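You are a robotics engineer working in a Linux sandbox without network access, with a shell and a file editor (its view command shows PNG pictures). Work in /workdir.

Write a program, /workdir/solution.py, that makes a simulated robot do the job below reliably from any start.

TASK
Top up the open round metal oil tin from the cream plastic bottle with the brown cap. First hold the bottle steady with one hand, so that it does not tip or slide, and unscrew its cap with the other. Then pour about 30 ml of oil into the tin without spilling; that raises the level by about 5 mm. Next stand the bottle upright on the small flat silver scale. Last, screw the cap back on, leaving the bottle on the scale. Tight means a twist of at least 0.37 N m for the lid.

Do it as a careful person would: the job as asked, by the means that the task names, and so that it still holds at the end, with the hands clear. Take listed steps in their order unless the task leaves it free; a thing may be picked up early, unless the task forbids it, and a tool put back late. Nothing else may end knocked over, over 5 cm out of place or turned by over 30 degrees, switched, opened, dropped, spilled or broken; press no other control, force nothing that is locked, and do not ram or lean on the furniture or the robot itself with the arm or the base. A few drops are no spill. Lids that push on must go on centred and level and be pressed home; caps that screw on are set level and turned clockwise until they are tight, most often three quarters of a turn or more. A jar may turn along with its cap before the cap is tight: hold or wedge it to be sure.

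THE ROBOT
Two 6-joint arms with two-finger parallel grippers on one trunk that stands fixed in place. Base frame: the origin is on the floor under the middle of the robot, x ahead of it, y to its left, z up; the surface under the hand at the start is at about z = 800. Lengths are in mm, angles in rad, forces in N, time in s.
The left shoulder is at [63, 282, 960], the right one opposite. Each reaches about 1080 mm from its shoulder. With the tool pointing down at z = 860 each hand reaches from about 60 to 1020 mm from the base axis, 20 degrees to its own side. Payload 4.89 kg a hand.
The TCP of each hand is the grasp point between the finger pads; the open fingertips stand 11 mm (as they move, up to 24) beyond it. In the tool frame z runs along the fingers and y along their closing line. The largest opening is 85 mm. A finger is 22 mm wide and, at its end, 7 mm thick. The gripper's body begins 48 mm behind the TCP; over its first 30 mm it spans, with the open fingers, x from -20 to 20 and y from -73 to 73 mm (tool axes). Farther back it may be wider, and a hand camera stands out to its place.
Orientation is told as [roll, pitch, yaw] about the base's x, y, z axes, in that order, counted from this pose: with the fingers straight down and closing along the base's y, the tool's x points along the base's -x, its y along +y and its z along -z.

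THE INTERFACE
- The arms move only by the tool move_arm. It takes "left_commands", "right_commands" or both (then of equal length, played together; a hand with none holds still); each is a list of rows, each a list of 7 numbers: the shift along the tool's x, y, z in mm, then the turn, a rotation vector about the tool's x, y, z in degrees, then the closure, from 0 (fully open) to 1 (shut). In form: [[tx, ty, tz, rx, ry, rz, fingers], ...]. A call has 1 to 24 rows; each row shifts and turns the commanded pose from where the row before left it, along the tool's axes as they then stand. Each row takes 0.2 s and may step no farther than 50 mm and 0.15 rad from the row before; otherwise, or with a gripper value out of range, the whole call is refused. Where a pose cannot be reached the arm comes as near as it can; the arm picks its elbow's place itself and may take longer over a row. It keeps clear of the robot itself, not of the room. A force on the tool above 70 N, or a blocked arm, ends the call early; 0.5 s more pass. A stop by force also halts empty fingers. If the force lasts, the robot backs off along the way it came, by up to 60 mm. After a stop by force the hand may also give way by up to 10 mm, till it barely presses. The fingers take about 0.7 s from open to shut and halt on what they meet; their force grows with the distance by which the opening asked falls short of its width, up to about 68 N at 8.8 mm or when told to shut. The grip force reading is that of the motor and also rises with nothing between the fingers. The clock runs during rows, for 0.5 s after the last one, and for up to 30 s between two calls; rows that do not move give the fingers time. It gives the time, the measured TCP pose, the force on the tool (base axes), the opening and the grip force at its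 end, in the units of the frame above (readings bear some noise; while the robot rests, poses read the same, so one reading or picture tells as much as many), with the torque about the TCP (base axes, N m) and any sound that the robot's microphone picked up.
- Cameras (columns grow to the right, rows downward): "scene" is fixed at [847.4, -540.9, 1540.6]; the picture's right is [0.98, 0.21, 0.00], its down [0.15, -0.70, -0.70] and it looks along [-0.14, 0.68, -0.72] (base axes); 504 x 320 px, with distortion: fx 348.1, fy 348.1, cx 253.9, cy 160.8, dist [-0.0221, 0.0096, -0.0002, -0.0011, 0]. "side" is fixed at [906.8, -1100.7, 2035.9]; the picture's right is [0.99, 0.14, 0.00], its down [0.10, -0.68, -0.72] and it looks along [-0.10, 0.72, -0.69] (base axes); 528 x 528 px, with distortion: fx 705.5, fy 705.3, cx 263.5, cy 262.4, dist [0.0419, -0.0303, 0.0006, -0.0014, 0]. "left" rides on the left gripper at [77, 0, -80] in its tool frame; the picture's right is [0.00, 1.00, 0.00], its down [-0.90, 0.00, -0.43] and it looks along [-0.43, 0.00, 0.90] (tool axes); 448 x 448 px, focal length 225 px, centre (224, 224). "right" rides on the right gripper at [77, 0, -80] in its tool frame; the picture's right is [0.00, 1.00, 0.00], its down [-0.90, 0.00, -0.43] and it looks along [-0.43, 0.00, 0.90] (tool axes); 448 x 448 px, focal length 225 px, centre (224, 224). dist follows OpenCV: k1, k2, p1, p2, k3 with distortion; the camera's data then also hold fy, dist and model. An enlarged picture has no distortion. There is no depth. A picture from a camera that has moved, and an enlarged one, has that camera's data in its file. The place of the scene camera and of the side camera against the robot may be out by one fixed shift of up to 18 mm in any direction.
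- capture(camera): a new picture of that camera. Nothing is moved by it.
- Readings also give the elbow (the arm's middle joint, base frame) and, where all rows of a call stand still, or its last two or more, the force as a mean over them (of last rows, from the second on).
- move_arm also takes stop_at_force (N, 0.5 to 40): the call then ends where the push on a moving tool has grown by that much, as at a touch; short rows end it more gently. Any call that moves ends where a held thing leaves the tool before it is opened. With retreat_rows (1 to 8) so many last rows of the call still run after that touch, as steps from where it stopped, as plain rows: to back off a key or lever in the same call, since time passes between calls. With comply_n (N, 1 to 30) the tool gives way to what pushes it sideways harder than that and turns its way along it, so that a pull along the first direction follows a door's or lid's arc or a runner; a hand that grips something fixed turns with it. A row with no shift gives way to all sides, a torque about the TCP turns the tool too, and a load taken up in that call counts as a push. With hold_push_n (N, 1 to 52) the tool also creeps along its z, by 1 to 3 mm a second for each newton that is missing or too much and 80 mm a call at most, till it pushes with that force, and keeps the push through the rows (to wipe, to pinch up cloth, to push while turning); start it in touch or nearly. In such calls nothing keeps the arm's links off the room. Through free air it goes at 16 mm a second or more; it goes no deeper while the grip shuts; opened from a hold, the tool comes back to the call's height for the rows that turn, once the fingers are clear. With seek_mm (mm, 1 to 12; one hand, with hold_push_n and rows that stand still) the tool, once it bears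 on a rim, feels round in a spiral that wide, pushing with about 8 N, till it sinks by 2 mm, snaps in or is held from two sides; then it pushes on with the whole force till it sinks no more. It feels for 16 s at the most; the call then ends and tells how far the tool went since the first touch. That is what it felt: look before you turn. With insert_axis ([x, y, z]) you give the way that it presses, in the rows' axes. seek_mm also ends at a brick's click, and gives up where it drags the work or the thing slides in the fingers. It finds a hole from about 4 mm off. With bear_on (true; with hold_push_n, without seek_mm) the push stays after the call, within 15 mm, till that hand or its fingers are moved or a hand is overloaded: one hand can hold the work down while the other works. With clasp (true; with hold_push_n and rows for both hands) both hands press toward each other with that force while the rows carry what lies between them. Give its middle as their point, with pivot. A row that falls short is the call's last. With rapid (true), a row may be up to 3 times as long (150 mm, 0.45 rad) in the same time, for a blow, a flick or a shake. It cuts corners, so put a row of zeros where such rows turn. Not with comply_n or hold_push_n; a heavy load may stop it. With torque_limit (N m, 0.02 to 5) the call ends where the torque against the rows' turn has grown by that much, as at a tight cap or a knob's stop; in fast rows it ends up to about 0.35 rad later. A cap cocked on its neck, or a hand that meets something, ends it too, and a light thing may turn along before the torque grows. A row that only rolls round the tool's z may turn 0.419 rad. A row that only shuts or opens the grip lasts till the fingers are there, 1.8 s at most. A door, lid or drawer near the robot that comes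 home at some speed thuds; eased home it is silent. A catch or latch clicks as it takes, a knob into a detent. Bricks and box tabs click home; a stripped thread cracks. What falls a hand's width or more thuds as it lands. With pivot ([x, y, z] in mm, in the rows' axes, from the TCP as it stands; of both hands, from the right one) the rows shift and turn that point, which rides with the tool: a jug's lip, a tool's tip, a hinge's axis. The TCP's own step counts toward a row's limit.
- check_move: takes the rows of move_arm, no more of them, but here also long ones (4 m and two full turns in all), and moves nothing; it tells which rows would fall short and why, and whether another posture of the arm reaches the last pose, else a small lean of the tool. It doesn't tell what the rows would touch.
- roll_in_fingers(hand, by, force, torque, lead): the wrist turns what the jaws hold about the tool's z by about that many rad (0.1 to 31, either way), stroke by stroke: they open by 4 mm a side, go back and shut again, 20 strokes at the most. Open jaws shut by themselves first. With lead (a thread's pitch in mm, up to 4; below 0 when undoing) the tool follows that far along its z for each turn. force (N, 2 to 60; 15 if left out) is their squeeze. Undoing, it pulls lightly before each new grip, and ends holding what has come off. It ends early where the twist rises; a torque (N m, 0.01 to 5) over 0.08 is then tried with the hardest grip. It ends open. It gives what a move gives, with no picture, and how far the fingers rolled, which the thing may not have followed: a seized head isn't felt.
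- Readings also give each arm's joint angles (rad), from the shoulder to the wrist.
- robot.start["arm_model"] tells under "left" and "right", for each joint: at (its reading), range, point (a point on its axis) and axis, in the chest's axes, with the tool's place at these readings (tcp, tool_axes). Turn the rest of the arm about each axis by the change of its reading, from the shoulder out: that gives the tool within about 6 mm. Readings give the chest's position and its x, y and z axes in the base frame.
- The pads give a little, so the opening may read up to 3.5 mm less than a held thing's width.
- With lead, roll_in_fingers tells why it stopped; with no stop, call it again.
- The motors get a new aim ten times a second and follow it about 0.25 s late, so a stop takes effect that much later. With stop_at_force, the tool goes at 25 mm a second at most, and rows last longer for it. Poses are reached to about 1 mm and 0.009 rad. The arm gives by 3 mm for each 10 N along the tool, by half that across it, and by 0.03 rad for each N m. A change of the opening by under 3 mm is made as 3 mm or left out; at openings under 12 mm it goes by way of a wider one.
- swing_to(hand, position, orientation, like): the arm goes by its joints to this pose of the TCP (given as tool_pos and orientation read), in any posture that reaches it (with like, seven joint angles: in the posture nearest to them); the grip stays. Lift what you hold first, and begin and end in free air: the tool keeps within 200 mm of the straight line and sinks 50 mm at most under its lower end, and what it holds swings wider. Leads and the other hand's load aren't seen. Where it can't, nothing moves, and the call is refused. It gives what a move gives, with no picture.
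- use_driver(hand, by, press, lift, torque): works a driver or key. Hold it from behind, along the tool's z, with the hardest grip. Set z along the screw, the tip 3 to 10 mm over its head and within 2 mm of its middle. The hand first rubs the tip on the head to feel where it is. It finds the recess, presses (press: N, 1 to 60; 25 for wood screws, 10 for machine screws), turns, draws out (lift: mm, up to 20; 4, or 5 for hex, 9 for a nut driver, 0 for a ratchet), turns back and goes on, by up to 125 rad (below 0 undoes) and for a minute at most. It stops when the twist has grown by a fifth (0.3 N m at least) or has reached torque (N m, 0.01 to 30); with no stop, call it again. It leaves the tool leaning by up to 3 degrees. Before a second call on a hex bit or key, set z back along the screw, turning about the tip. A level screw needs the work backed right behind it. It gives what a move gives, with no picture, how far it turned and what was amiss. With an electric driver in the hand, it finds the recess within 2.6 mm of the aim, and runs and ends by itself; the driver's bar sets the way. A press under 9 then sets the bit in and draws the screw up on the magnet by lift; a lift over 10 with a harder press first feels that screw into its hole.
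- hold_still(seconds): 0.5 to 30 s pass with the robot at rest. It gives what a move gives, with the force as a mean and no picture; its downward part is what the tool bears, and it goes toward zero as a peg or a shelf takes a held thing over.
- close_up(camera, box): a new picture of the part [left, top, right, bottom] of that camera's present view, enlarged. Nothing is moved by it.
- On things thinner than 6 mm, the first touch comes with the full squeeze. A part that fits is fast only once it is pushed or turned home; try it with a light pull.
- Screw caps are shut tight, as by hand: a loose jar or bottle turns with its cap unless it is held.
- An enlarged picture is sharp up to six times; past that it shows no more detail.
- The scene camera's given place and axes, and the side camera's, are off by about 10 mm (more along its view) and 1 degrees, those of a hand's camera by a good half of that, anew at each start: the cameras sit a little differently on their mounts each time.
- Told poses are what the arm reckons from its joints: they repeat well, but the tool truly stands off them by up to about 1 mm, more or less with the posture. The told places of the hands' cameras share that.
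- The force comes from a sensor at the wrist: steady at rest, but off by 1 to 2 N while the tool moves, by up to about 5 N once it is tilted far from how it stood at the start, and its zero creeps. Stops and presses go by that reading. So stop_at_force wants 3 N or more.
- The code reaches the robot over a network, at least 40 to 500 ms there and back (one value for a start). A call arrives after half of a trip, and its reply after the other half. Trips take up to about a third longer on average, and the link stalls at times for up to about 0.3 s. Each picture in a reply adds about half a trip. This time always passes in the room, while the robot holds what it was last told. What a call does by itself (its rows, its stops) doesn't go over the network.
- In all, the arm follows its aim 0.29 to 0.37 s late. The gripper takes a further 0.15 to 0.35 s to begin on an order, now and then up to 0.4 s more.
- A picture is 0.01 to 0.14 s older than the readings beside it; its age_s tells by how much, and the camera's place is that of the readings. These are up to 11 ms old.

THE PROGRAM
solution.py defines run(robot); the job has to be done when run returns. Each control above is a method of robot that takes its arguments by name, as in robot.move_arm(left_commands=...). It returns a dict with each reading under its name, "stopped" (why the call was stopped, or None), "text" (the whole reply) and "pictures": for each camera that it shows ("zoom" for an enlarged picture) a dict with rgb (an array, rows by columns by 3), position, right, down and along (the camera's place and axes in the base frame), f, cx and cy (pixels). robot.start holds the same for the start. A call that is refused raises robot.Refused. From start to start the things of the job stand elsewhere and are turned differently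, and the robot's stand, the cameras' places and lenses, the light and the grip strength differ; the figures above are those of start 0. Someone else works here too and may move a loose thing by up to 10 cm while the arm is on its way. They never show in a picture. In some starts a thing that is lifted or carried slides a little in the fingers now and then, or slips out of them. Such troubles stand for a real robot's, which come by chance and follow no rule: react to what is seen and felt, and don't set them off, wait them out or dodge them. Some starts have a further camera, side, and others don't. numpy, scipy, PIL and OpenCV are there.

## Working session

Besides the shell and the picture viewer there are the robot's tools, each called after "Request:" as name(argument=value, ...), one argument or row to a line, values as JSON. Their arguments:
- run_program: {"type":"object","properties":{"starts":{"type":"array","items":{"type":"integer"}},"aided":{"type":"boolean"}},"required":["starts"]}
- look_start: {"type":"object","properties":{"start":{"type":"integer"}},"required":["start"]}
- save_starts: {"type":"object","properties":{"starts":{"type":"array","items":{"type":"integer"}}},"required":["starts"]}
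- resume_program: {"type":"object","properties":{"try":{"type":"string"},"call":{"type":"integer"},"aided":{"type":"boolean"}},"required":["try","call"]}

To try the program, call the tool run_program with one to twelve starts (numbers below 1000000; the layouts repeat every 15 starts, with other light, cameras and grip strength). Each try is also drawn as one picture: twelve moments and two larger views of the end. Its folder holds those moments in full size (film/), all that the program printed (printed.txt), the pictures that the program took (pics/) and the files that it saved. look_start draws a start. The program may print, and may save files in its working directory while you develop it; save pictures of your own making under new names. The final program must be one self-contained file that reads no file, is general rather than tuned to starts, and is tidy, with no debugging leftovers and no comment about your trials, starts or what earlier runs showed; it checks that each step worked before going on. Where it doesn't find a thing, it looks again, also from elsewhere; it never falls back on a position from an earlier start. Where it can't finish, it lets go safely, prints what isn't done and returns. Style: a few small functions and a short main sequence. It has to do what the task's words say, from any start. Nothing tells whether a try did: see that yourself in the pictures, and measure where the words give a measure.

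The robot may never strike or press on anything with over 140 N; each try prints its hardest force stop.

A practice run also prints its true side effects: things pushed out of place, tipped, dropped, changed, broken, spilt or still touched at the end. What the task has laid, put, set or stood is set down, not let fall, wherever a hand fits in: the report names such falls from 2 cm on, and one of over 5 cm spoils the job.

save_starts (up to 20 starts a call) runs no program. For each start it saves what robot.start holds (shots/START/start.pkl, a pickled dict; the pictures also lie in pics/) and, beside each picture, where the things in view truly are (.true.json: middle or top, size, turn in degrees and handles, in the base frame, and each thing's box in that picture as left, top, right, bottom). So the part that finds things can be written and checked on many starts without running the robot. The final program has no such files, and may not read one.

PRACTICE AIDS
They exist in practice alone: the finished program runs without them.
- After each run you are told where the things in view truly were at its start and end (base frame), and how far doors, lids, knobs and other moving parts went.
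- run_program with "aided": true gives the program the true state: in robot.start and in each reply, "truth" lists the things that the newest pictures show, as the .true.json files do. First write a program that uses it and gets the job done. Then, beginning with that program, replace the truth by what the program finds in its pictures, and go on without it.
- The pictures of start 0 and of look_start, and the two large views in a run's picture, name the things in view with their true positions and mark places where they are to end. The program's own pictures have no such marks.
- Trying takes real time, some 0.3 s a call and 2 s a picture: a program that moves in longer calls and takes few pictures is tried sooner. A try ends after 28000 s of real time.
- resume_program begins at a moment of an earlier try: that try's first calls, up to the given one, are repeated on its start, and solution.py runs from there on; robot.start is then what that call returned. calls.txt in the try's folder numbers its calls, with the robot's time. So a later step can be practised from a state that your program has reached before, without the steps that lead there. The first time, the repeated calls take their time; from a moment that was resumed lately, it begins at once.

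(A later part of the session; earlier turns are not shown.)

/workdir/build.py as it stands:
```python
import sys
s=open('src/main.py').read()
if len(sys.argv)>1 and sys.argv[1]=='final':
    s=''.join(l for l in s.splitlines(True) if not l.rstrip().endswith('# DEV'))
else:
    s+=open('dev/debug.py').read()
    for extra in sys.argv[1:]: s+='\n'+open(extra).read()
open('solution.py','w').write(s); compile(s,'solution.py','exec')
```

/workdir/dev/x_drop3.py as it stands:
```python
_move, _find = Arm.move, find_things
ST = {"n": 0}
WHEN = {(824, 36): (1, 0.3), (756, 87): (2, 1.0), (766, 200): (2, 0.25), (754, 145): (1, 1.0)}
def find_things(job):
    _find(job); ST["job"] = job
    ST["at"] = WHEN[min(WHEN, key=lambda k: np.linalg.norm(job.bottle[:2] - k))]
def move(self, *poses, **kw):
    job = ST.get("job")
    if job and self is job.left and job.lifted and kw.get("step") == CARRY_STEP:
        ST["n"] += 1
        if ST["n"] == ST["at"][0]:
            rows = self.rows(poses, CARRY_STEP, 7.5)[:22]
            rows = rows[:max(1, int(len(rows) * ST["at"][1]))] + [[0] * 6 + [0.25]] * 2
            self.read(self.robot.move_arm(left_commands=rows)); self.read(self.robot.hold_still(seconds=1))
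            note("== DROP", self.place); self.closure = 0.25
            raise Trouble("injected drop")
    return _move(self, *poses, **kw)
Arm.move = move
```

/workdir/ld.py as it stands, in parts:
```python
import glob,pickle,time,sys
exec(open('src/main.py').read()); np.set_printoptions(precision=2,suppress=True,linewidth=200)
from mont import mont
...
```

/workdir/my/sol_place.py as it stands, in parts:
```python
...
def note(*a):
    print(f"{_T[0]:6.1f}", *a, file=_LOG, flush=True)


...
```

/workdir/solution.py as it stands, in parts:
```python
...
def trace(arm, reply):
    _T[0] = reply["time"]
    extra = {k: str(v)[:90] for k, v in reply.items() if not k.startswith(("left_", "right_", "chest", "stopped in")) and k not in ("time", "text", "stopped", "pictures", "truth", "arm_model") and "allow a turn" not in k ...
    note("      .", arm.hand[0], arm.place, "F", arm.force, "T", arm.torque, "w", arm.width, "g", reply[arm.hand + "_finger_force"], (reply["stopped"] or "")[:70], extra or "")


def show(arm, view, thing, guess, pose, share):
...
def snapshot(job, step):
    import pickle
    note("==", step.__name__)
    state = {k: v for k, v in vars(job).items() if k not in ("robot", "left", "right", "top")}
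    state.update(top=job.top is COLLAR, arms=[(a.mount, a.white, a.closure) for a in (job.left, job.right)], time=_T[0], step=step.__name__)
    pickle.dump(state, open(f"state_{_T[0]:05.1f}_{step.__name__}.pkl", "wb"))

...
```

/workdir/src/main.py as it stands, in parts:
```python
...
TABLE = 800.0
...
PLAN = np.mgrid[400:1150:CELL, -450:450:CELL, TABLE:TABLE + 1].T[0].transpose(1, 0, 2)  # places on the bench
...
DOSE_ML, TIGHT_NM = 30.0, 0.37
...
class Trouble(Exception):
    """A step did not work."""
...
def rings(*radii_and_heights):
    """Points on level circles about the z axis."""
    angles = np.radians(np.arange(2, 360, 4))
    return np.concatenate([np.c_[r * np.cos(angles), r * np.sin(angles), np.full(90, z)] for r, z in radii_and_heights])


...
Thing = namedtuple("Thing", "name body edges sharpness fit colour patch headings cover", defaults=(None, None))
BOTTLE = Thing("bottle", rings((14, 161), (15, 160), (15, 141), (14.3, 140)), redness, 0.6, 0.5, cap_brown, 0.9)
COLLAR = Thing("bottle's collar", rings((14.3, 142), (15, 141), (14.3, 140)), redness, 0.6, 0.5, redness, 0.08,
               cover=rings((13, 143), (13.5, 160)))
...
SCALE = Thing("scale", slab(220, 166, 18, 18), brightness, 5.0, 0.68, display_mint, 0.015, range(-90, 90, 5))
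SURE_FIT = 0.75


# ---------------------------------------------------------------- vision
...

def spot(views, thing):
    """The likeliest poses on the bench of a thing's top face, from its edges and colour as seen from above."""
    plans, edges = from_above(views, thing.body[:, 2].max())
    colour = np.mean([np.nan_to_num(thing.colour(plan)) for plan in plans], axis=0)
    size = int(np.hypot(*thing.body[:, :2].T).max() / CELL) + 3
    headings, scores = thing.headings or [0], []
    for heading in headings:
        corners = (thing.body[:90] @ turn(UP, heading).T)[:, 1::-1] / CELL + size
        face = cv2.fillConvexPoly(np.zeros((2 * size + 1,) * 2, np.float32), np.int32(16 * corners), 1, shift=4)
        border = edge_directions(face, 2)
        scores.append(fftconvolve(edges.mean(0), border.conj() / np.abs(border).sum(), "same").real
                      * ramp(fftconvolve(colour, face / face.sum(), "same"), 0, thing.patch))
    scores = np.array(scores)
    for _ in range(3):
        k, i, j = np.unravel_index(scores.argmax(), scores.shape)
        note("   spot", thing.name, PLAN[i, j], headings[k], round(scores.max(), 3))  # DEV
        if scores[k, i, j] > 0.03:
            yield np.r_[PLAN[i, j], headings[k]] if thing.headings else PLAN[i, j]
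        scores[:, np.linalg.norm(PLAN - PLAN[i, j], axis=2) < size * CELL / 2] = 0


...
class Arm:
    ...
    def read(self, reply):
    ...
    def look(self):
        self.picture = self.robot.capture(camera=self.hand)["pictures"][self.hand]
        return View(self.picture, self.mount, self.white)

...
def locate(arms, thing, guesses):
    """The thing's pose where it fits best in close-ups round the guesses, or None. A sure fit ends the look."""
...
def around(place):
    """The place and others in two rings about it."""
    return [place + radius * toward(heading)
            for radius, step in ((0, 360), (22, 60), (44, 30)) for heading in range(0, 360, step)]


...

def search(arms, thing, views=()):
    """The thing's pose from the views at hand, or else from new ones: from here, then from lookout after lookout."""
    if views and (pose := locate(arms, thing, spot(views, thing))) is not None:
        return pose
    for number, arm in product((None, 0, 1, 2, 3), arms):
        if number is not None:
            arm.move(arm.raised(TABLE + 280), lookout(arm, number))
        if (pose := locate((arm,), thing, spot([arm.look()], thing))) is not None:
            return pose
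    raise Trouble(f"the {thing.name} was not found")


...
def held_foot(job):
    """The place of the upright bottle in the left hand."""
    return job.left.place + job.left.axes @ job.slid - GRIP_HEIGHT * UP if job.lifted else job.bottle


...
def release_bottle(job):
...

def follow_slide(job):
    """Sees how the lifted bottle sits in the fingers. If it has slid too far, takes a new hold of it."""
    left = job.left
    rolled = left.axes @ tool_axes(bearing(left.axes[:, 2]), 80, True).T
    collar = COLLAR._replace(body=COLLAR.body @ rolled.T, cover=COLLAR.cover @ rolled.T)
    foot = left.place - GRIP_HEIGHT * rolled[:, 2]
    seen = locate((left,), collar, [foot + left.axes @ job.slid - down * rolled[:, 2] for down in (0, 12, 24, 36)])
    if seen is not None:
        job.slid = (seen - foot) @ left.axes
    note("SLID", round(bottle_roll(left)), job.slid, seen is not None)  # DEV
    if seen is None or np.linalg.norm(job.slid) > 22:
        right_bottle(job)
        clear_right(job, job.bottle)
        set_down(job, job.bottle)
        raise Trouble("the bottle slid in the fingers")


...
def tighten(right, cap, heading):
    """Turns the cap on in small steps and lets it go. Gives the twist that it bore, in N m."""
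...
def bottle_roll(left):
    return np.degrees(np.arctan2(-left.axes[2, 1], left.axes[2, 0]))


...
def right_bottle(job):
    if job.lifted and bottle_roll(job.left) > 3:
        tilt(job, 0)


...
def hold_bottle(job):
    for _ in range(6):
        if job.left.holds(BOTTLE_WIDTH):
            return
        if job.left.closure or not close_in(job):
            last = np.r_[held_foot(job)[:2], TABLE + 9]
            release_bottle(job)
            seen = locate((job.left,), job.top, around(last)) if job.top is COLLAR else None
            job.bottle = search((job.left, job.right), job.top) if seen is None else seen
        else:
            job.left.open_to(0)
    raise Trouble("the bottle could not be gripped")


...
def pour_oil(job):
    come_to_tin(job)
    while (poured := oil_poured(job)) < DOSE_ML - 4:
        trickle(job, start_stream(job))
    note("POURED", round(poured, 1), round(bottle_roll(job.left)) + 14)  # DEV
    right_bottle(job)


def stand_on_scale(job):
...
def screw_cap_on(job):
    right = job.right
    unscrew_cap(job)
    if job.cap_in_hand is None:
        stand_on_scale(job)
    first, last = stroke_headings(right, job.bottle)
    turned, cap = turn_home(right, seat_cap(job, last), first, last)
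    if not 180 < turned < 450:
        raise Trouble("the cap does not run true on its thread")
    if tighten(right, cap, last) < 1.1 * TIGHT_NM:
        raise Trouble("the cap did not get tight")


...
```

```bash
cd /workdir; awk '$1>=345' runs/042_start56/log.txt | grep -v ' \. ' | cut -c1-150 | head -150; cat runs/042_start56/printed.txt
```

```text
 347.8 == DROP [836.1 -17.3 967.2]
 347.8 AGAIN injected drop
 356.9    fit 99 left bottle's collar [838.55 -19.2  784.04] d [ 16.67  -8.42 -24.96] 0.15
 356.9    fit 100 left bottle's collar [880.17 -34.14 747.51] d [ 36.3  -23.36 -61.49] 0.07
 356.9    fit 101 left bottle's collar [864.   -10.24 752.44] d [ 31.12 -18.51 -56.56] 0.13
 356.9    fit 102 left bottle's collar [854.36 -16.63 725.48] d [ 43.49 -24.9  -83.52] 0.17
 356.9    fit 103 left bottle's collar [802.75  -5.59 821.32] d [ 2.88  5.19 12.32] 0.07
 356.9    fit 104 left bottle's collar [870.96 -69.   698.87] d [  60.08  -39.17 -110.13] 0.17
 356.9    fit 105 left bottle's collar [845.55 -39.22 784.04] d [ 12.68  -9.38 -24.96] 0.13
 356.9    fit 106 left bottle's collar [835.35  -3.84 842.11] d [-30.52   6.95  33.11] 0.22
 356.9    fit 107 left bottle's collar [812.88  22.74 865.69] d [-47.1   11.52  56.69] 0.02
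 356.9    fit 108 left bottle's collar [ 704.98   68.15 1016.71] d [-138.89   40.83  207.71] 0.02
 356.9    fit 109 left bottle's collar [807.15  27.1  804.86] d [-14.73  -6.11  -4.14] 0.09
 356.9    fit 110 left bottle's collar [713.74  61.93 980.17] d [-86.13  34.61 171.17] 0.05
 356.9    fit 111 left bottle's collar [848.91 -28.77 655.46] d [  65.14  -39.99 -153.54] 0.15
 356.9    fit 112 left bottle's collar [774.09   2.08 821.55] d [-3.78 12.86 12.55] 0.17
 356.9    fit 113 left bottle's collar [817.58 -48.83 747.58] d [ 33.81 -16.04 -61.42] 0.0
 356.9    fit 114 left bottle's collar [ 888.84 -111.2   650.59] d [  88.96  -62.31 -158.41] 0.09
 356.9    fit 115 left bottle's collar [895.04 -96.93 697.59] d [  73.17  -42.15 -111.41] 0.09
 356.9    fit 116 left bottle's collar [899.33 -90.68 718.04] d [ 55.45 -41.79 -90.96] 0.24
 356.9    fit 117 left bottle's collar [805.4   -5.06 879.36] d [-54.58  27.72  70.36] 0.13
 356.9    spot bottle's collar [1122.5   67.5  800. ] 0 0.518
 356.9    spot bottle's collar [ 800. -225.  800.] 0 0.479
 356.9    spot bottle's collar [1112.5 -192.5  800. ] 0 0.462
 356.9    fit 118 left bottle's collar [1124.77   68.38  800.55] d [2.27 0.88 0.55] 0.36
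 356.9    fit 119 left bottle's collar [ 807.25 -246.32  789.2 ] d [  7.25 -21.32 -10.8 ] 0.25
 356.9    fit 120 left bottle's collar [1231.16 -264.7   737.29] d [118.66 -72.2  -62.71] 0.57
 356.9    spot bottle's collar [740. -65. 800.] 0 0.44
 356.9    spot bottle's collar [862.5  -2.5 800. ] 0 0.391
 356.9    spot bottle's collar [825.  -57.5 800. ] 0 0.375
 356.9    fit 121 right bottle's collar [ 692.82 -198.24  879.51] d [ -47.18 -133.24   79.51] 0.05
 356.9    fit 122 right bottle's collar [854.66  -9.57 808.98] d [-7.84 -7.07  8.98] 0.09
 356.9    fit 123 right bottle's collar [ 770.63 -129.18  840.71] d [-54.37 -71.68  40.71] 0.39
 377.4    spot bottle's collar [752.5 -87.5 800. ] 0 0.58
 377.4    spot bottle's collar [517.5 235.  800. ] 0 0.554
 377.4    spot bottle's collar [ 770. -115.  800.] 0 0.505
 377.4    fit 124 left bottle's collar [ 786.14 -187.81  743.6 ] d [  33.64 -100.31  -56.4 ] 0.33
 377.4    fit 125 left bottle's collar [509.77 228.91 779.99] d [ -7.73  -6.09 -20.01] 0.45
 377.4    fit 126 left bottle's collar [ 778.23 -120.72  795.45] d [ 8.23 -5.72 -4.55] 0.44
 382.3    spot bottle's collar [970.  137.5 800. ] 0 0.441
 382.3    spot bottle's collar [957.5 140.  800. ] 0 0.378
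 382.3    spot bottle's collar [ 775. -180.  800.] 0 0.285
 382.3    fit 127 right bottle's collar [896.88  50.39 839.76] d [-73.12 -87.11  39.76] 0.42
 382.3    fit 128 right bottle's collar [857.5    6.64 855.88] d [-100.   -133.36   55.88] 0.36
 382.3    fit 129 right bottle's collar [ 749.28 -199.48  822.06] d [-25.72 -19.48  22.06] 0.0
 387.7    spot bottle's collar [672.5 202.5 800. ] 0 0.579
 387.7    spot bottle's collar [685. 185. 800.] 0 0.401
 387.7    spot bottle's collar [730.  127.5 800. ] 0 0.381
 387.7    fit 130 left bottle's collar [649.13 193.97 837.84] d [-23.37  -8.53  37.84] 0.47
 387.7    fit 131 left bottle's collar [826.04 213.84 553.32] d [ 141.04   28.84 -246.68] 0.37
 387.7    fit 132 left bottle's collar [667.53 140.02 874.21] d [-62.47  12.52  74.21] 0.23
 393.0    spot bottle's collar [ 720.  -262.5  800. ] 0 0.434
 393.0    spot bottle's collar [1035. -150.  800.] 0 0.39
 393.0    spot bottle's collar [635.  137.5 800. ] 0 0.326
 393.0    fit 133 right bottle's collar [ 656.78 -208.23  852.12] d [-63.22  54.27  52.12] 0.25
 393.0    fit 134 right bottle's collar [ 928.08 -125.89  838.99] d [-106.92   24.11   38.99] 0.3
 393.0    fit 135 right bottle's collar [631.43 132.65 805.8 ] d [-3.57 -4.85  5.8 ] 0.09
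 397.8    spot bottle's collar [ 757.5 -147.5  800. ] 0 0.584
 397.8    spot bottle's collar [465.  122.5 800. ] 0 0.552
 397.8    spot bottle's collar [527.5 337.5 800. ] 0 0.546
 397.8    fit 136 left bottle's collar [731.39 -95.78 833.78] d [-26.11  51.72  33.78] 0.33
 397.8    fit 137 left bottle's collar [468.16 125.41 813.08] d [ 3.16  2.91 13.08] 0.33
 397.8    fit 138 left bottle's collar [507.38 403.17 640.15] d [ -20.12   65.67 -159.85] 0.4
 402.5    spot bottle's collar [ 967.5 -430.   800. ] 0 0.412
 402.5    spot bottle's collar [1142.5  197.5  800. ] 0 0.34
 402.5    spot bottle's collar [ 737.5 -347.5  800. ] 0 0.333
 402.5    fit 139 right bottle's collar [1140.17 -480.46  722.65] d [172.67 -50.46 -77.35] 0.26
 402.5    fit 140 right bottle's collar [993.05  86.95 855.61] d [-149.45 -110.55   55.61] 0.23
 402.5    fit 141 right bottle's collar [ 768.24 -355.19  772.66] d [ 30.74  -7.69 -27.34] 0.18
 407.6    spot bottle's collar [1120.   60.  800.] 0 0.548
 407.6    spot bottle's collar [ 790. -195.  800.] 0 0.544
 407.6    spot bottle's collar [1112.5 -195.   800. ] 0 0.487
 407.6    fit 142 left bottle's collar [1144.56   59.46  788.04] d [ 24.56  -0.54 -11.96] 0.56
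 407.6    fit 143 left bottle's collar [ 809.68 -233.66  760.94] d [ 19.68 -38.66 -39.06] 0.38
 407.6    fit 144 left bottle's collar [1234.84 -267.63  735.83] d [122.34 -72.63 -64.17] 0.27
 414.2 AGAIN the left hand does not reach its aim
 426.6    fit 145 left bottle's collar [1140.17   60.22  789.57] d [-4.39  0.77  1.53] 0.2
 429.1    fit 146 left bottle's collar [1270.31   20.79  713.14] d [125.76 -38.67 -95.86] 0.39
 429.1    fit 147 left bottle's collar [1142.54   67.74  824.9 ] d [-24.02   8.29  15.9 ] 0.3
 429.1    fit 148 left bottle's collar [1209.62   64.79  770.04] d [ 54.06 -13.72 -38.96] 0.52
 429.1    fit 149 left bottle's collar [1132.24   81.86  813.1 ] d [-1.32  3.35  4.1 ] 0.18
 429.1    fit 150 left bottle's collar [1077.37   74.19  850.15] d [-45.19  14.73  41.15] 0.3
 429.1    fit 151 left bottle's collar [1111.83   49.95  827.2 ] d [-21.73   9.55  18.2 ] 0.27
 429.1    fit 152 left bottle's collar [1100.72   66.39  851.9 ] d [-54.84  25.99  42.9 ] 0.16
 429.1    fit 153 left bottle's collar [1156.65   67.2   820.75] d [-31.91   7.75  11.75] 0.2
 429.1    fit 154 left bottle's collar [1136.35   88.45  832.12] d [-46.32   7.    23.12] 0.39
 429.1    fit 155 left bottle's collar [1221.88   92.68  764.88] d [ 55.32  -4.88 -44.12] 0.38
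 429.1    fit 156 left bottle's collar [1330.29   88.12  672.58] d [ 185.73  -15.33 -136.42] 0.47
 429.1    fit 157 left bottle's collar [1123.81  101.09  807.15] d [ 1.25  3.53 -1.85] 0.2
 429.1    fit 158 left bottle's collar [1130.96   76.06  774.95] d [ 24.5   -5.39 -34.05] 0.36
 429.1    fit 159 left bottle's collar [1124.01   51.36  782.93] d [ 23.45  -8.1  -26.07] 0.42
 429.1    fit 160 left bottle's collar [1259.    -53.1   653.11] d [ 152.55  -90.56 -155.89] 0.4
 429.1    fit 161 left bottle's collar [1146.34    0.9   779.14] d [ 23.78 -20.45 -29.86] 0.49
 429.1    fit 162 left bottle's collar [1135.78   24.2   817.29] d [-8.78  8.74  8.29] 0.22
 429.1    fit 163 left bottle's collar [1109.74   47.63  849.59] d [-56.82  26.27  40.59] 0.23
 429.1    fit 164 left bottle's collar [1157.59   48.47  826.3 ] d [-25.08  11.01  17.3 ] 0.09
 429.1    spot bottle's collar [1060.    22.5  800. ] 0 0.423
 429.1    spot bottle's collar [1115.   95.  800.] 0 0.406
 429.1    spot bottle's collar [1097.5 -105.   800. ] 0 0.393
 429.1    fit 165 left bottle's collar [1084.54   -6.52  755.82] d [ 24.54 -29.02 -44.18] 0.64
 429.1    fit 166 left bottle's collar [1068.06  104.37  847.09] d [-46.94   9.37  47.09] 0.4
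 429.1    fit 167 left bottle's collar [1122.38 -136.84  775.86] d [ 24.88 -31.84 -24.14] 0.35
 429.1    spot bottle's collar [972.5  25.  800. ] 0 0.34
 429.1    spot bottle's collar [1020.    87.5  800. ] 0 0.323
 429.1    spot bottle's collar [1032.5  222.5  800. ] 0 0.298
 429.1    fit 168 right bottle's collar [914.58 -52.83 841.02] d [-57.92 -77.83  41.02] 0.59
 429.1    fit 169 right bottle's collar [1001.48   64.06  814.6 ] d [-18.52 -23.44  14.6 ] 0.39
 429.1    fit 170 right bottle's collar [1102.66  329.96  775.03] d [ 70.16 107.46 -24.97] 0.21
 448.0 AGAIN the left hand does not reach its aim
 454.2    fit 171 left bottle's collar [1146.82   60.39  787.91] d [ 2.26  0.93 -0.13] 0.24
 456.6    fit 172 left bottle's collar [1129.61   68.42  822.8 ] d [-14.95   8.97  13.8 ] 0.24
 456.6    fit 173 left bottle's collar [1096.13   76.3   864.95] d [-70.43  16.85  55.95] 0.3
 456.6    fit 174 left bottle's collar [1187.92   75.96  796.81] d [ 32.37  -2.55 -12.19] 0.32
 456.6    fit 175 left bottle's collar [1072.32   91.59  862.8 ] d [-61.24  13.08  53.8 ] 0.33
 456.6    fit 176 left bottle's collar [1130.56   64.65  805.52] d [ 8.    5.19 -3.48] 0.31
 456.6    fit 177 left bottle's collar [1190.1    14.04  757.61] d [ 56.55 -26.36 -51.39] 0.47
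 456.6    fit 178 left bottle's collar [1247.25    7.76  737.33] d [ 91.69 -32.65 -71.67] 0.34
 456.6    fit 179 left bottle's collar [1167.25   66.15  822.  ] d [-21.31   6.69  13.  ] 0.3
 456.6    fit 180 left bottle's collar [1282.73   65.11  742.98] d [100.06 -16.34 -66.02] 0.42
 456.6    fit 181 left bottle's collar [1130.66   99.96  835.7 ] d [-35.9   2.4  26.7] 0.27
 456.6    fit 182 left bottle's collar [1103.64  109.65  841.3 ] d [-40.92   6.19  32.3 ] 0.23
 456.6    fit 183 left bottle's collar [1096.07  105.53  838.68] d [-26.49   7.96  29.68] 0.51
 456.6    fit 184 left bottle's collar [1119.98   75.29  791.43] d [ 13.53  -6.17 -17.57] 0.22
 456.6    fit 185 left bottle's collar [1104.65   54.65  802.01] d [ 4.09 -4.81 -6.99] 0.13
 456.6    fit 186 left bottle's collar [1102.37   45.65  815.  ] d [-4.08  8.19  6.  ] 0.13
 456.6    fit 187 left bottle's collar [1142.31    3.07  789.89] d [ 19.75 -18.28 -19.11] 0.36
 456.6    fit 188 left bottle's collar [1201.85   -9.52  752.73] d [ 57.29 -24.97 -56.27] 0.38
 456.6    fit 189 left bottle's collar [1231.36  -17.64  762.17] d [ 64.8  -39.   -46.83] 0.41
 456.6    fit 190 left bottle's collar [1148.19   46.37  832.84] d [-34.47   8.91  23.84] 0.14
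 456.6    spot bottle's collar [1007.5   25.   800. ] 0 0.423
 456.6    spot bottle's collar [1120.  -95.  800.] 0 0.405
 456.6    spot bottle's collar [1140.   102.5  800. ] 0 0.401
 456.6    fit 191 left bottle's collar [1028.29  -24.66  723.5 ] d [ 20.79 -49.66 -76.5 ] 0.57
 456.6    fit 192 left bottle's collar [1161.65 -147.15  761.36] d [ 41.65 -52.15 -38.64] 0.27
 456.6    fit 193 left bottle's collar [1081.75  109.38  850.29] d [-58.25   6.88  50.29] 0.53
 456.6    spot bottle's collar [1032.5  222.5  800. ] 0 0.349
 456.6    spot bottle's collar [972.5  25.  800. ] 0 0.349
 456.6    spot bottle's collar [1020.    82.5  800. ] 0 0.295
 456.6    fit 194 right bottle's collar [1027.61  202.86  808.99] d [ -4.89 -19.64   8.99] 0.1
 456.6    fit 195 right bottle's collar [913.88 -52.49 841.47] d [-58.62 -77.49  41.47] 0.5
 456.6    fit 196 right bottle's collar [982.61  37.29 824.7 ] d [-37.39 -45.21  24.7 ] 0.27
 475.4 AGAIN the left hand does not reach its aim
 480.9    fit 197 left bottle's collar [1143.57   61.85  791.41] d [-0.98  2.4   3.38] 0.36
 483.4    fit 198 left bottle's collar [1144.83   56.08  805.13] d [ 0.27 -3.38 -3.87] 0.24
 483.4    fit 199 left bottle's collar [1141.52   57.74  826.14] d [-25.04  -1.71  17.14] 0.25
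 483.4    fit 200 left bottle's collar [1144.71   79.46  818.  ] d [-10.85   0.95   9.  ] 0.2
 483.4    fit 201 left bottle's collar [1095.76   86.79  842.71] d [-37.79   8.28  33.71] 0.32
 483.4    fit 202 left bottle's collar [1164.5    53.88  774.39] d [ 41.94  -5.58 -34.61] 0.27
 483.4    fit 203 left bottle's collar [1159.54   25.19  793.52] d [ 25.98 -15.22 -15.48] 0.48
 483.4    fit 204 left bottle's collar [1230.49   15.67  752.22] d [ 74.93 -24.73 -56.78] 0.23
In pour_oil: stopped in row 6 (left hand): the held thing left the tool; the commanded pose is now the measured one.
In stand_on_scale: injected drop.
In stand_on_scale: the left hand does not reach its aim.
In stand_on_scale: the left hand does not reach its aim.
In stand_on_scale: the left hand does not reach its aim.
In stand_on_scale: the left hand does not reach its aim.
Stopped: stand_on_scale did not work. Not done: stand_on_scale, screw_cap_on, let_go.
```

```bash
cd /workdir; python - <<'E'
import glob,re,numpy as np,collections
S=collections.defaultdict(list)
for d in sorted(glob.glob('runs/03[3-9]*')+glob.glob('runs/04*')):
    try: L=open(d+'/log.txt').read().splitlines()
    except: continue
    for l in L:
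        if ' fit ' in l and 'collar' in l:
            v=re.findall(r'\[(.*?)\]',l); dd=np.array(v[1].split(),float); sh=float(l.split()[-1])
            if np.linalg.norm(dd)<15: S[l.split()[3]].append((sh,d[5:],l.split()[2],l.split()[0]))
for k,v in S.items():
    v.sort(); a=np.array([x[0] for x in v]); print(k,len(v),np.percentile(a,[1,5,10,25,50]))
    print([x for x in v if 0.45<x[0]<0.7])
E
```

```text
right 79 [0.0702 0.21   0.338  0.95   0.98  ]
[(0.49, '042_start57', '157', '250.3'), (0.49, '042_start57', '257', '320.9'), (0.51, '042_start57', '231', '315.2')]
left 849 [0.    0.174 0.7   0.86  0.93 ]
[(0.47, '042_start57', '161', '257.8'), (0.66, '042_start56', '26', '190.6'), (0.68, '042_start56', '55', '234.2'), (0.68, '042_start56', '58', '239.1'), (0.68, '042_start56', '67', '252.0'), (0.68, '042_start56', '86', '275.3')]
```

```bash
cd /workdir; grep -n "SLID\|POUR\|AGAIN\|==" runs/042_start56/log.txt | cut -c1-120 | head -70
```

```text
43:  35.8 == hold_bottle
56:  55.8 == unscrew_cap
109: 148.1 == pour_oil
111: 151.0 AGAIN stopped in row 6 (left hand): the held thing left the tool; the commanded pose is now the measured one
130: 178.0 == pour_oil
134: 181.5 SLID 0 [0.   1.34 0.03] True
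144: 190.6 SLID 0 [-14.93   0.36 -10.73] True
147: 198.5 SLID 45 [-14.17   1.2   -9.83] True
153: 201.6 SLID 50 [-14.02   1.5   -9.88] True
159: 206.5 SLID 55 [-13.71   1.28  -9.96] True
165: 211.4 SLID 60 [-13.72   1.59  -9.99] True
171: 216.3 SLID 65 [-13.39   1.33  -9.83] True
177: 221.3 SLID 70 [-13.56   1.36  -9.94] True
183: 226.2 SLID 73 [-13.28   1.72 -10.32] True
186: 231.1 SLID 76 [-13.71   1.62  -9.96] True
192: 234.2 SLID 78 [-13.18   1.18 -10.04] True
198: 239.1 SLID 81 [-13.42   1.65  -9.93] True
204: 244.0 SLID 82 [-13.21   1.57 -10.21] True
207: 248.9 SLID 83 [-13.33   2.18 -10.04] True
213: 252.0 SLID 84 [-13.81   1.67 -10.06] True
219: 256.9 SLID 86 [-13.08   1.91 -10.16] True
225: 261.8 SLID 86 [-13.21   1.3  -10.24] True
229: 266.7 SLID 88 [-13.58   1.81  -9.76] True
235: 270.3 SLID 88 [-12.91   1.62 -10.46] True
241: 275.3 SLID 90 [-13.23   1.72 -10.18] True
247: 280.2 SLID 91 [-13.08   1.65  -9.89] True
250: 285.1 SLID 92 [-13.2    1.5  -10.12] True
253: 290.6 POUR 92.6 7.9 1.4
255: 292.5 POUR 92.6 10.5 1.4
257: 294.4 POUR 92.6 11.4 0.5
259: 296.2 POUR 93.1 12.4 0.6
261: 298.1 POUR 93.6 16.3 2.1
263: 300.0 POUR 93.6 18.0 0.9
265: 301.8 POUR 94.1 19.7 1.0
267: 303.7 POUR 94.6 23.2 1.8
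269: 305.6 POUR 94.6 27.7 2.4
271: 307.4 POUR 94.6 27.6 -0.1
273: 309.3 POUR 94.8 29.7 1.1
275: 311.2 POUR 95.0 31.0 0.7
278: 316.3 POURED 30.1 95
280: 320.4 == stand_on_scale
296: 336.5 SLID 0 [-16.57   0.43 -12.94] True
299: 347.8 == DROP [836.1 -17.3 967.2]
300: 347.8 AGAIN injected drop
388: 414.2 AGAIN the left hand does not reach its aim
428: 448.0 AGAIN the left hand does not reach its aim
467: 475.4 AGAIN the left hand does not reach its aim
506: 502.0 AGAIN the left hand does not reach its aim
```

```bash
cd /workdir; python - <<'E'
s=open('src/main.py').read()
def rep(a,b):
    global s
    assert s.count(a)==1,(a,s.count(a)); s=s.replace(a,b)
rep('''COLLAR = Thing("bottle's collar", rings((14.3, 142), (15, 141), (14.3, 140)), redness, 0.6, 0.5, redness, 0.08,''',
    '''COLLAR = Thing("bottle's collar", rings((14.3, 142), (15, 141), (14.3, 140)), redness, 0.6, 0.57, redness, 0.08,''')
rep('''def spot(views, thing):
''','''def spot(views, thing, near=None):
''')
rep('''    scores = np.array(scores)
''','''    scores = np.array(scores) * (near is None or np.linalg.norm(PLAN[..., :2] - near[:2], axis=2) < STRAY)
''')
rep('''SURE_FIT = 0.75
''','''SURE_FIT = 0.75
STRAY = 140  # how far from its last place the bottle is looked for
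''')
rep('''def search(arms, thing, views=()):''','''def search(arms, thing, views=(), near=None):''')
rep('''spot([arm.look()], thing))) is not None:
            return pose
    raise''','''spot([arm.look()], thing, near))) is not None:
            return pose
    raise''')
rep('''job.bottle = search((job.left, job.right), job.top) if seen is None else seen''','''job.bottle = search((job.left, job.right), job.top, near=last) if seen is None else seen''')
open('src/main.py','w').write(s)
E
cat dev/x_moved.py
```

```text
_locate, _find, _strokes = locate, find_things, longest_stroke
FAKE = {}
def locate(arms, thing, guesses):
    if FAKE.get(thing.name, 0) > 0:
        FAKE[thing.name] -= 1; note("   faked", thing.name); arms[0].look(); return guesses[0]
    return _locate(arms, thing, guesses)
_search = search
STALE = {}
def search(arms, thing, views=()):
    if thing.name in STALE:
        note("   faked", thing.name); arms[0].look(); return STALE.pop(thing.name)
    return _search(arms, thing, views)
def find_things(job):
    _find(job)
    rng = np.random.default_rng(int(abs(job.left.mount[0]) * 1e4))
    late = rng.random() < 0.7
    job.bottle = job.bottle - 100 * toward(side_heading(job.bottle) + rng.uniform(-80, 80))
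    for _ in range(99):
        t = job.tin + 100 * toward(rng.uniform(0, 360))
        if t[0] < 950: break
    job.tin = t
    for _ in range(99):
        s = job.scale + np.r_[100 * toward(rng.uniform(0, 360)), rng.uniform(-20, 20)]
        if s[0] < 935 and s[1] > -150: break
    job.scale = s
    FAKE.update({"bottle": int(rng.integers(0, 3)), "reach": int(rng.random() < 0.7)})
    if late: STALE.update(scale=job.scale)
    note("FAKED", job.bottle, job.tin, job.scale, FAKE)
def longest_stroke(right, foot):
    if FAKE.get("reach"):
        FAKE["reach"] = 0; return 0
    return _strokes(right, foot)
```

```bash
cd /workdir; python - <<'E'
s=open('src/main.py').read()
def rep(a,b):
    global s
    assert s.count(a)==1,(a,s.count(a)); s=s.replace(a,b)
rep('''            last = np.r_[held_foot(job)[:2], TABLE + 9]
            release_bottle(job)
            seen = locate((job.left,), job.top, around(last)) if job.top is COLLAR else None
            job.bottle = search((job.left, job.right), job.top, near=last) if seen is None else seen
''','''            job.bottle = find_bottle_again(job)
''')
rep('''def follow_slide(job):
''','''def find_bottle_again(job):
    """Takes the hand back and looks for the bottle. An open one, being hard to tell, counts only near its last place."""
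    job.bottle = np.r_[held_foot(job)[:2], TABLE + 9] if job.lifted else job.bottle
    release_bottle(job)
    if job.top is BOTTLE:
        return search((job.left, job.right), BOTTLE)
    seen = locate((job.left,), COLLAR, around(job.bottle))
    return search((job.left, job.right), COLLAR, near=job.bottle) if seen is None else seen


def follow_slide(job):
''')
rep('''STRAY = 140  # how far from its last place the bottle is looked for''','''NEAR = 140  # how far a thing may have been moved, or have bounced, from its last place''')
rep('''< STRAY)''','''< NEAR)''')
rep('''    """The likeliest poses on the bench of a thing's top face, from its edges and colour as seen from above."""''',
    '''    """The likeliest poses of a thing, anywhere or near a place, from the edges and colour of its top face."""''')
open('src/main.py','w').write(s)
E
awk 'length>120{print FILENAME": "FNR": "length}' src/main.py; sed -i 's/def search(arms, thing, views=()):/def search(arms, thing, views=(), near=None):/; s/return _search(arms, thing, views)/return _search(arms, thing, views, near)/' dev/x_moved.py
```

```text
src/main.py: 494: 121
```

```bash
cd /workdir; sed -i 's/"""Takes the hand back and looks for the bottle. An open one, being hard to tell, counts only near its last place."""/"""Takes the hand back and looks for the bottle. An open one is hard to tell and counts only near its place."""/' src/main.py; awk 'length>120{print FILENAME": "FNR": "length}' src/main.py; python build.py final; python - <<'E'
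import ast,collections
src=open('/workdir/solution.py').read(); t=ast.parse(src)
loads=collections.Counter(n.id for n in ast.walk(t) if isinstance(n,ast.Name) and isinstance(n.ctx,ast.Load))
attrs=collections.Counter(n.attr for n in ast.walk(t) if isinstance(n,ast.Attribute) and isinstance(n.ctx,ast.Load))
for n in t.body:
    if isinstance(n,(ast.FunctionDef,ast.ClassDef)) and not loads[n.name]: print('unused def',n.name)
    if isinstance(n,ast.Assign):
        for x in ast.walk(n.targets[0]):
            if isinstance(x,ast.Name) and not loads[x.id]: print('unused const',x.id)
    if isinstance(n,ast.ClassDef):
        for m in n.body:
            if isinstance(m,ast.FunctionDef) and not attrs[m.name]: print('unused method',m.name)
for f in ast.walk(t):
    if isinstance(f,ast.FunctionDef):
        st={n.id for n in ast.walk(f) if isinstance(n,ast.Name) and isinstance(n.ctx,ast.Store)}|{a.arg for a in f.args.args}
        ld={n.id for n in ast.walk(f) if isinstance(n,ast.Name) and isinstance(n.ctx,ast.Load)}
        if st-ld-{'_'}: print(f.name,'unused',st-ld)
        if f.end_lineno-f.lineno>25: print('long',f.name,f.end_lineno-f.lineno)
st={n.attr for n in ast.walk(t) if isinstance(n,ast.Attribute) and isinstance(n.ctx,ast.Store)}
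print([a for a in st if not attrs[a]])
import builtins
defined={n.id for n in ast.walk(t) if isinstance(n,ast.Name) and isinstance(n.ctx,ast.Store)}|{n.name for n in ast.walk(t) if isinstance(n,(ast.FunctionDef,ast.ClassDef))}|{n.arg for n in ast.walk(t) if isinstance(n,ast.arg)}|{(a.asname or a.name) for n in ast.walk(t) if isinstance(n,(ast.Import,ast.ImportFrom)) for a in n.names}|{n.name for n in ast.walk(t) if isinstance(n,ast.ExceptHandler)}
print('undefined',[k for k in loads if k not in defined and not hasattr(builtins,k)])
E
wc -l solution.py
```

```text
unused method __init__
unused method __init__
unused method __init__
unused def run
pour_oil unused {'poured'}
[]
undefined []
1001 solution.py
```

```bash
cd /workdir; python - <<'E'
s=open('src/main.py').read()
def rep(a,b):
    global s
    assert s.count(a)==1,(a,s.count(a)); s=s.replace(a,b)
rep('''    note("POURED", round(poured, 1), round(bottle_roll(job.left)) + 14)  # DEV
    right_bottle(job)
''','''    note("POURED", round(poured, 1), round(bottle_roll(job.left)) + 14)  # DEV
    right_bottle(job)
    print(f"The tin has gained {poured:.0f} ml.")
''')
rep('''    if tighten(right, cap, last) < 1.1 * TIGHT_NM:
        raise Trouble("the cap did not get tight")
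''','''    if (tightness := tighten(right, cap, last)) < 1.1 * TIGHT_NM:
        raise Trouble("the cap did not get tight")
    print(f"The cap is tightened to {tightness:.2f} N m.")
''')
open('src/main.py','w').write(s)
E
cp src/main.py src/main_v8.py 2>/dev/null; ls src; python build.py dev/x_drop3.py
```

```text
main.py
main_v1.py
main_v2.py
main_v3.py
main_v4.py
main_v5.py
main_v6.py
main_v7.py
main_v8.py
```

Request:
run_program(
  starts=[56,57,58],
  aided=true,
)

```text
start 56: the program ran to its end; ended at 437 s after 318 calls; force stops 0; side effects: none; picture: runs/043_start56/film.png
truly, at the start (base frame, mm): bottle of rust guard oil middle [756.0, 87.0, 879.0], turned 138.0 degrees; open oil tin middle [751.0, 218.0, 820.0], turned 108.0 degrees; small parts scale pan top [853.0, -100.0, 818.0], turned -90.0 degrees; cleaning sponge middle [540.0, -180.0, 816.0]; round boring tool bit middle [517.0, -15.0, 806.0], turned -90.0 degrees; spanner middle [693.0, -120.0, 804.0], turned -89.0 degrees; round boring tool bit middle [427.0, -15.0, 806.0], turned -90.0 degrees; small parts scale tare button middle [749.0, -155.0, 819.0], slid to -0.0 (shut 0.0, open 2.0); steel parts tray middle [450.0, 145.0, 817.0], turned -90.0 degrees; lid middle [756.0, 87.0, 953.0], turned 138.0 degrees; small parts scale middle [835.0, -100.0, 809.0], turned -90.0 degrees; oiling brush middle [500.0, -500.0, 808.0], turned -90.0 degrees
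truly, at the end (base frame, mm): bottle of rust guard oil middle [845.0, -92.0, 897.0], turned -166.0 degrees; open oil tin middle [751.0, 218.0, 820.0], turned 108.0 degrees; small parts scale pan top [853.0, -100.0, 818.0], turned -90.0 degrees; lid middle [845.0, -92.0, 972.0], turned 166.0 degrees; small parts scale middle [835.0, -100.0, 809.0], turned -90.0 degrees; small parts scale tare button middle [749.0, -155.0, 819.0], slid to -0.0 (shut 0.0, open 2.0); spanner middle [693.0, -120.0, 804.0], turned -89.0 degrees; cleaning sponge middle [540.0, -180.0, 816.0]; round boring tool bit middle [517.0, -15.0, 806.0], turned -90.0 degrees; nozzle of the short torch neck middle [710.0, -483.0, 809.0], turned -148.0 degrees; nozzle of the long torch neck middle [696.0, -510.0, 809.0], turned -128.0 degrees; short torch neck middle [743.0, -501.0, 809.0], turned -148.0 degrees; oiling brush middle [500.0, -500.0, 808.0], turned -90.0 degrees; round boring tool bit middle [427.0, -15.0, 806.0], turned -90.0 degrees; bag of torch necks and nozzles middle [764.0, -511.0, 805.0]; feed bracket with lead screw middle [924.0, -396.0, 845.0], turned 10.0 degrees
truly, parts that move: small parts scale tare button slides from 0 (shut) to 2 (open) mm: -0 at the start, -0 to -0 on the way, -0 at the end; bearing ring of the feed bracket turns from 0 (shut) to 360 (open) degrees: 0 at the start, 0 to 0 on the way, 0 at the end; lead screw turns from 0 (shut) to -24840 (open) degrees: -0 at the start, -0 to -0 on the way, -0 at the end; wing nut of the short-handled threaded sleeve turns from -1440 (shut) to 7743 (open) degrees: -0.3 at the start, -0.3 to -0.3 on the way, -0.3 at the end
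The tin has gained 29 ml.
In stand_on_scale: injected drop.
The cap is tightened to 0.55 N m.

start 57: the program ran to its end; ended at 345 s after 545 calls; force stops 0; side effects: oil bottle tipped; picture: runs/043_start57/film.png
truly, at the start (base frame, mm): bottle of rust guard oil middle [766.0, 200.0, 879.0], turned -103.0 degrees; open oil tin middle [875.0, 115.0, 820.0], turned -11.0 degrees; small parts scale pan top [903.0, -50.0, 818.0], turned -90.0 degrees; lid middle [766.0, 200.0, 953.0], turned -103.0 degrees; cleaning sponge middle [590.0, -130.0, 816.0]; round boring tool bit middle [477.0, 35.0, 806.0], turned -90.0 degrees; round boring tool bit middle [567.0, 35.0, 806.0], turned -90.0 degrees; steel parts tray middle [500.0, 195.0, 817.0], turned -90.0 degrees; spanner middle [743.0, -70.0, 804.0], turned -89.0 degrees
truly, at the end (base frame, mm): bottle of rust guard oil middle [887.0, 80.0, 870.0], turned -154.0 degrees; open oil tin middle [875.0, 115.0, 820.0], turned -11.0 degrees; small parts scale pan top [903.0, -50.0, 818.0], turned -90.0 degrees; lid middle [539.0, -255.0, 808.0], turned 129.0 degrees; cleaning sponge middle [590.0, -130.0, 816.0]; oiling brush middle [550.0, -450.0, 808.0], turned -90.0 degrees; spanner middle [743.0, -70.0, 804.0], turned -89.0 degrees; steel parts tray middle [500.0, 195.0, 817.0], turned -90.0 degrees; nozzle of the short torch neck middle [760.0, -432.0, 809.0], turned -148.0 degrees; round boring tool bit middle [567.0, 35.0, 806.0], turned -90.0 degrees; small parts scale tare button middle [799.0, -105.0, 819.0], slid to -0.0 (shut 0.0, open 2.0); round boring tool bit middle [477.0, 35.0, 806.0], turned -90.0 degrees; nozzle of the long torch neck middle [746.0, -460.0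, 809.0], turned -128.0 degrees; short torch neck middle [793.0, -451.0, 809.0], turned -148.0 degrees; long torch neck middle [794.0, -477.0, 809.0], turned -128.0 degrees; bag of torch necks and nozzles middle [814.0, -461.0, 805.0]
truly, parts that move: small parts scale tare button slides from 0 (shut) to 2 (open) mm: -0 at the start, -0 to -0 on the way, -0 at the end; lead screw turns from 0 (shut) to -24840 (open) degrees: -0 at the start, -0 to -0 on the way, -0 at the end; bearing ring of the feed bracket turns from 0 (shut) to 360 (open) degrees: 0 at the start, 0 to 0 on the way, 0 at the end
The tin has gained 29 ml.
In stand_on_scale: injected drop.
In stand_on_scale: the bottle's collar was not found.
In stand_on_scale: the bottle's collar was not found.
In stand_on_scale: the bottle's collar was not found.
In stand_on_scale: the bottle's collar was not found.
Stopped: stand_on_scale did not work. Not done: stand_on_scale, screw_cap_on, let_go.

start 58: the program ran to its end; ended at 302 s after 300 calls; force stops 0; side effects: none; picture: runs/043_start58/film.png
truly, at the start (base frame, mm): bottle of rust guard oil middle [754.0, 145.0, 879.0], turned -68.0 degrees; open oil tin middle [950.0, 159.0, 820.0], turned -72.0 degrees; small parts scale pan top [903.0, -100.0, 818.0], turned -90.0 degrees; lid middle [754.0, 145.0, 953.0], turned -68.0 degrees; cleaning sponge middle [590.0, -180.0, 816.0]; round boring tool bit middle [567.0, -15.0, 806.0], turned -90.0 degrees; round boring tool bit middle [477.0, -15.0, 806.0], turned -90.0 degrees; spanner middle [743.0, -120.0, 804.0], turned -89.0 degrees; steel parts tray middle [500.0, 145.0, 817.0], turned -90.0 degrees; small parts scale tare button middle [799.0, -155.0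, 819.0], slid to -0.0 (shut 0.0, open 2.0)
truly, at the end (base frame, mm): bottle of rust guard oil middle [894.0, -95.0, 897.0], turned -62.0 degrees; open oil tin middle [950.0, 159.0, 820.0], turned -72.0 degrees; small parts scale pan top [903.0, -100.0, 818.0], turned -90.0 degrees; lid middle [894.0, -95.0, 972.0], turned -40.0 degrees; small parts scale tare button middle [799.0, -155.0, 819.0], slid to -0.0 (shut 0.0, open 2.0); small parts scale middle [885.0, -100.0, 809.0], turned -90.0 degrees; spanner middle [743.0, -120.0, 804.0], turned -89.0 degrees; cleaning sponge middle [590.0, -180.0, 816.0]; round boring tool bit middle [567.0, -15.0, 806.0], turned -90.0 degrees; nozzle of the short torch neck middle [760.0, -482.0, 809.0], turned -148.0 degrees; oiling brush middle [550.0, -500.0, 808.0], turned -90.0 degrees; round boring tool bit middle [477.0, -15.0, 806.0], turned -90.0 degrees; short torch neck middle [793.0, -501.0, 809.0], turned -148.0 degrees; steel parts tray middle [500.0, 145.0, 817.0], turned -90.0 degrees; bag of torch necks and nozzles middle [814.0, -511.0, 805.0]; long torch neck middle [794.0, -527.0, 809.0], turned -128.0 degrees
truly, parts that move: small parts scale tare button slides from 0 (shut) to 2 (open) mm: -0 at the start, -0 to -0 on the way, -0 at the end; lead screw turns from 0 (shut) to -24840 (open) degrees: -0 at the start, -0 to -0 on the way, -0 at the end; bearing ring of the feed bracket turns from 0 (shut) to 360 (open) degrees: 0 at the start, 0 to 0 on the way, 0 at the end; wing nut of the short-handled threaded sleeve turns from -1440 (shut) to 7743 (open) degrees: -0.3 at the start, -0.3 to -0.3 on the way, -0.3 at the end; left link of the drive unit turns from 0 (shut) to 100 (open) degrees: -0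 at the start, -0 to -0 on the way, -0 at the end
In pour_oil: injected drop.
The tin has gained 30 ml.
The cap is tightened to 0.58 N m.
```

```bash
cd /workdir; python build.py final; grep -c "DEV\|note(\|show(\|trace(\|snapshot(" solution.py; md5sum solution.py
```

```text
0
90c33afe7df008a69fade7415292b257  solution.py
```

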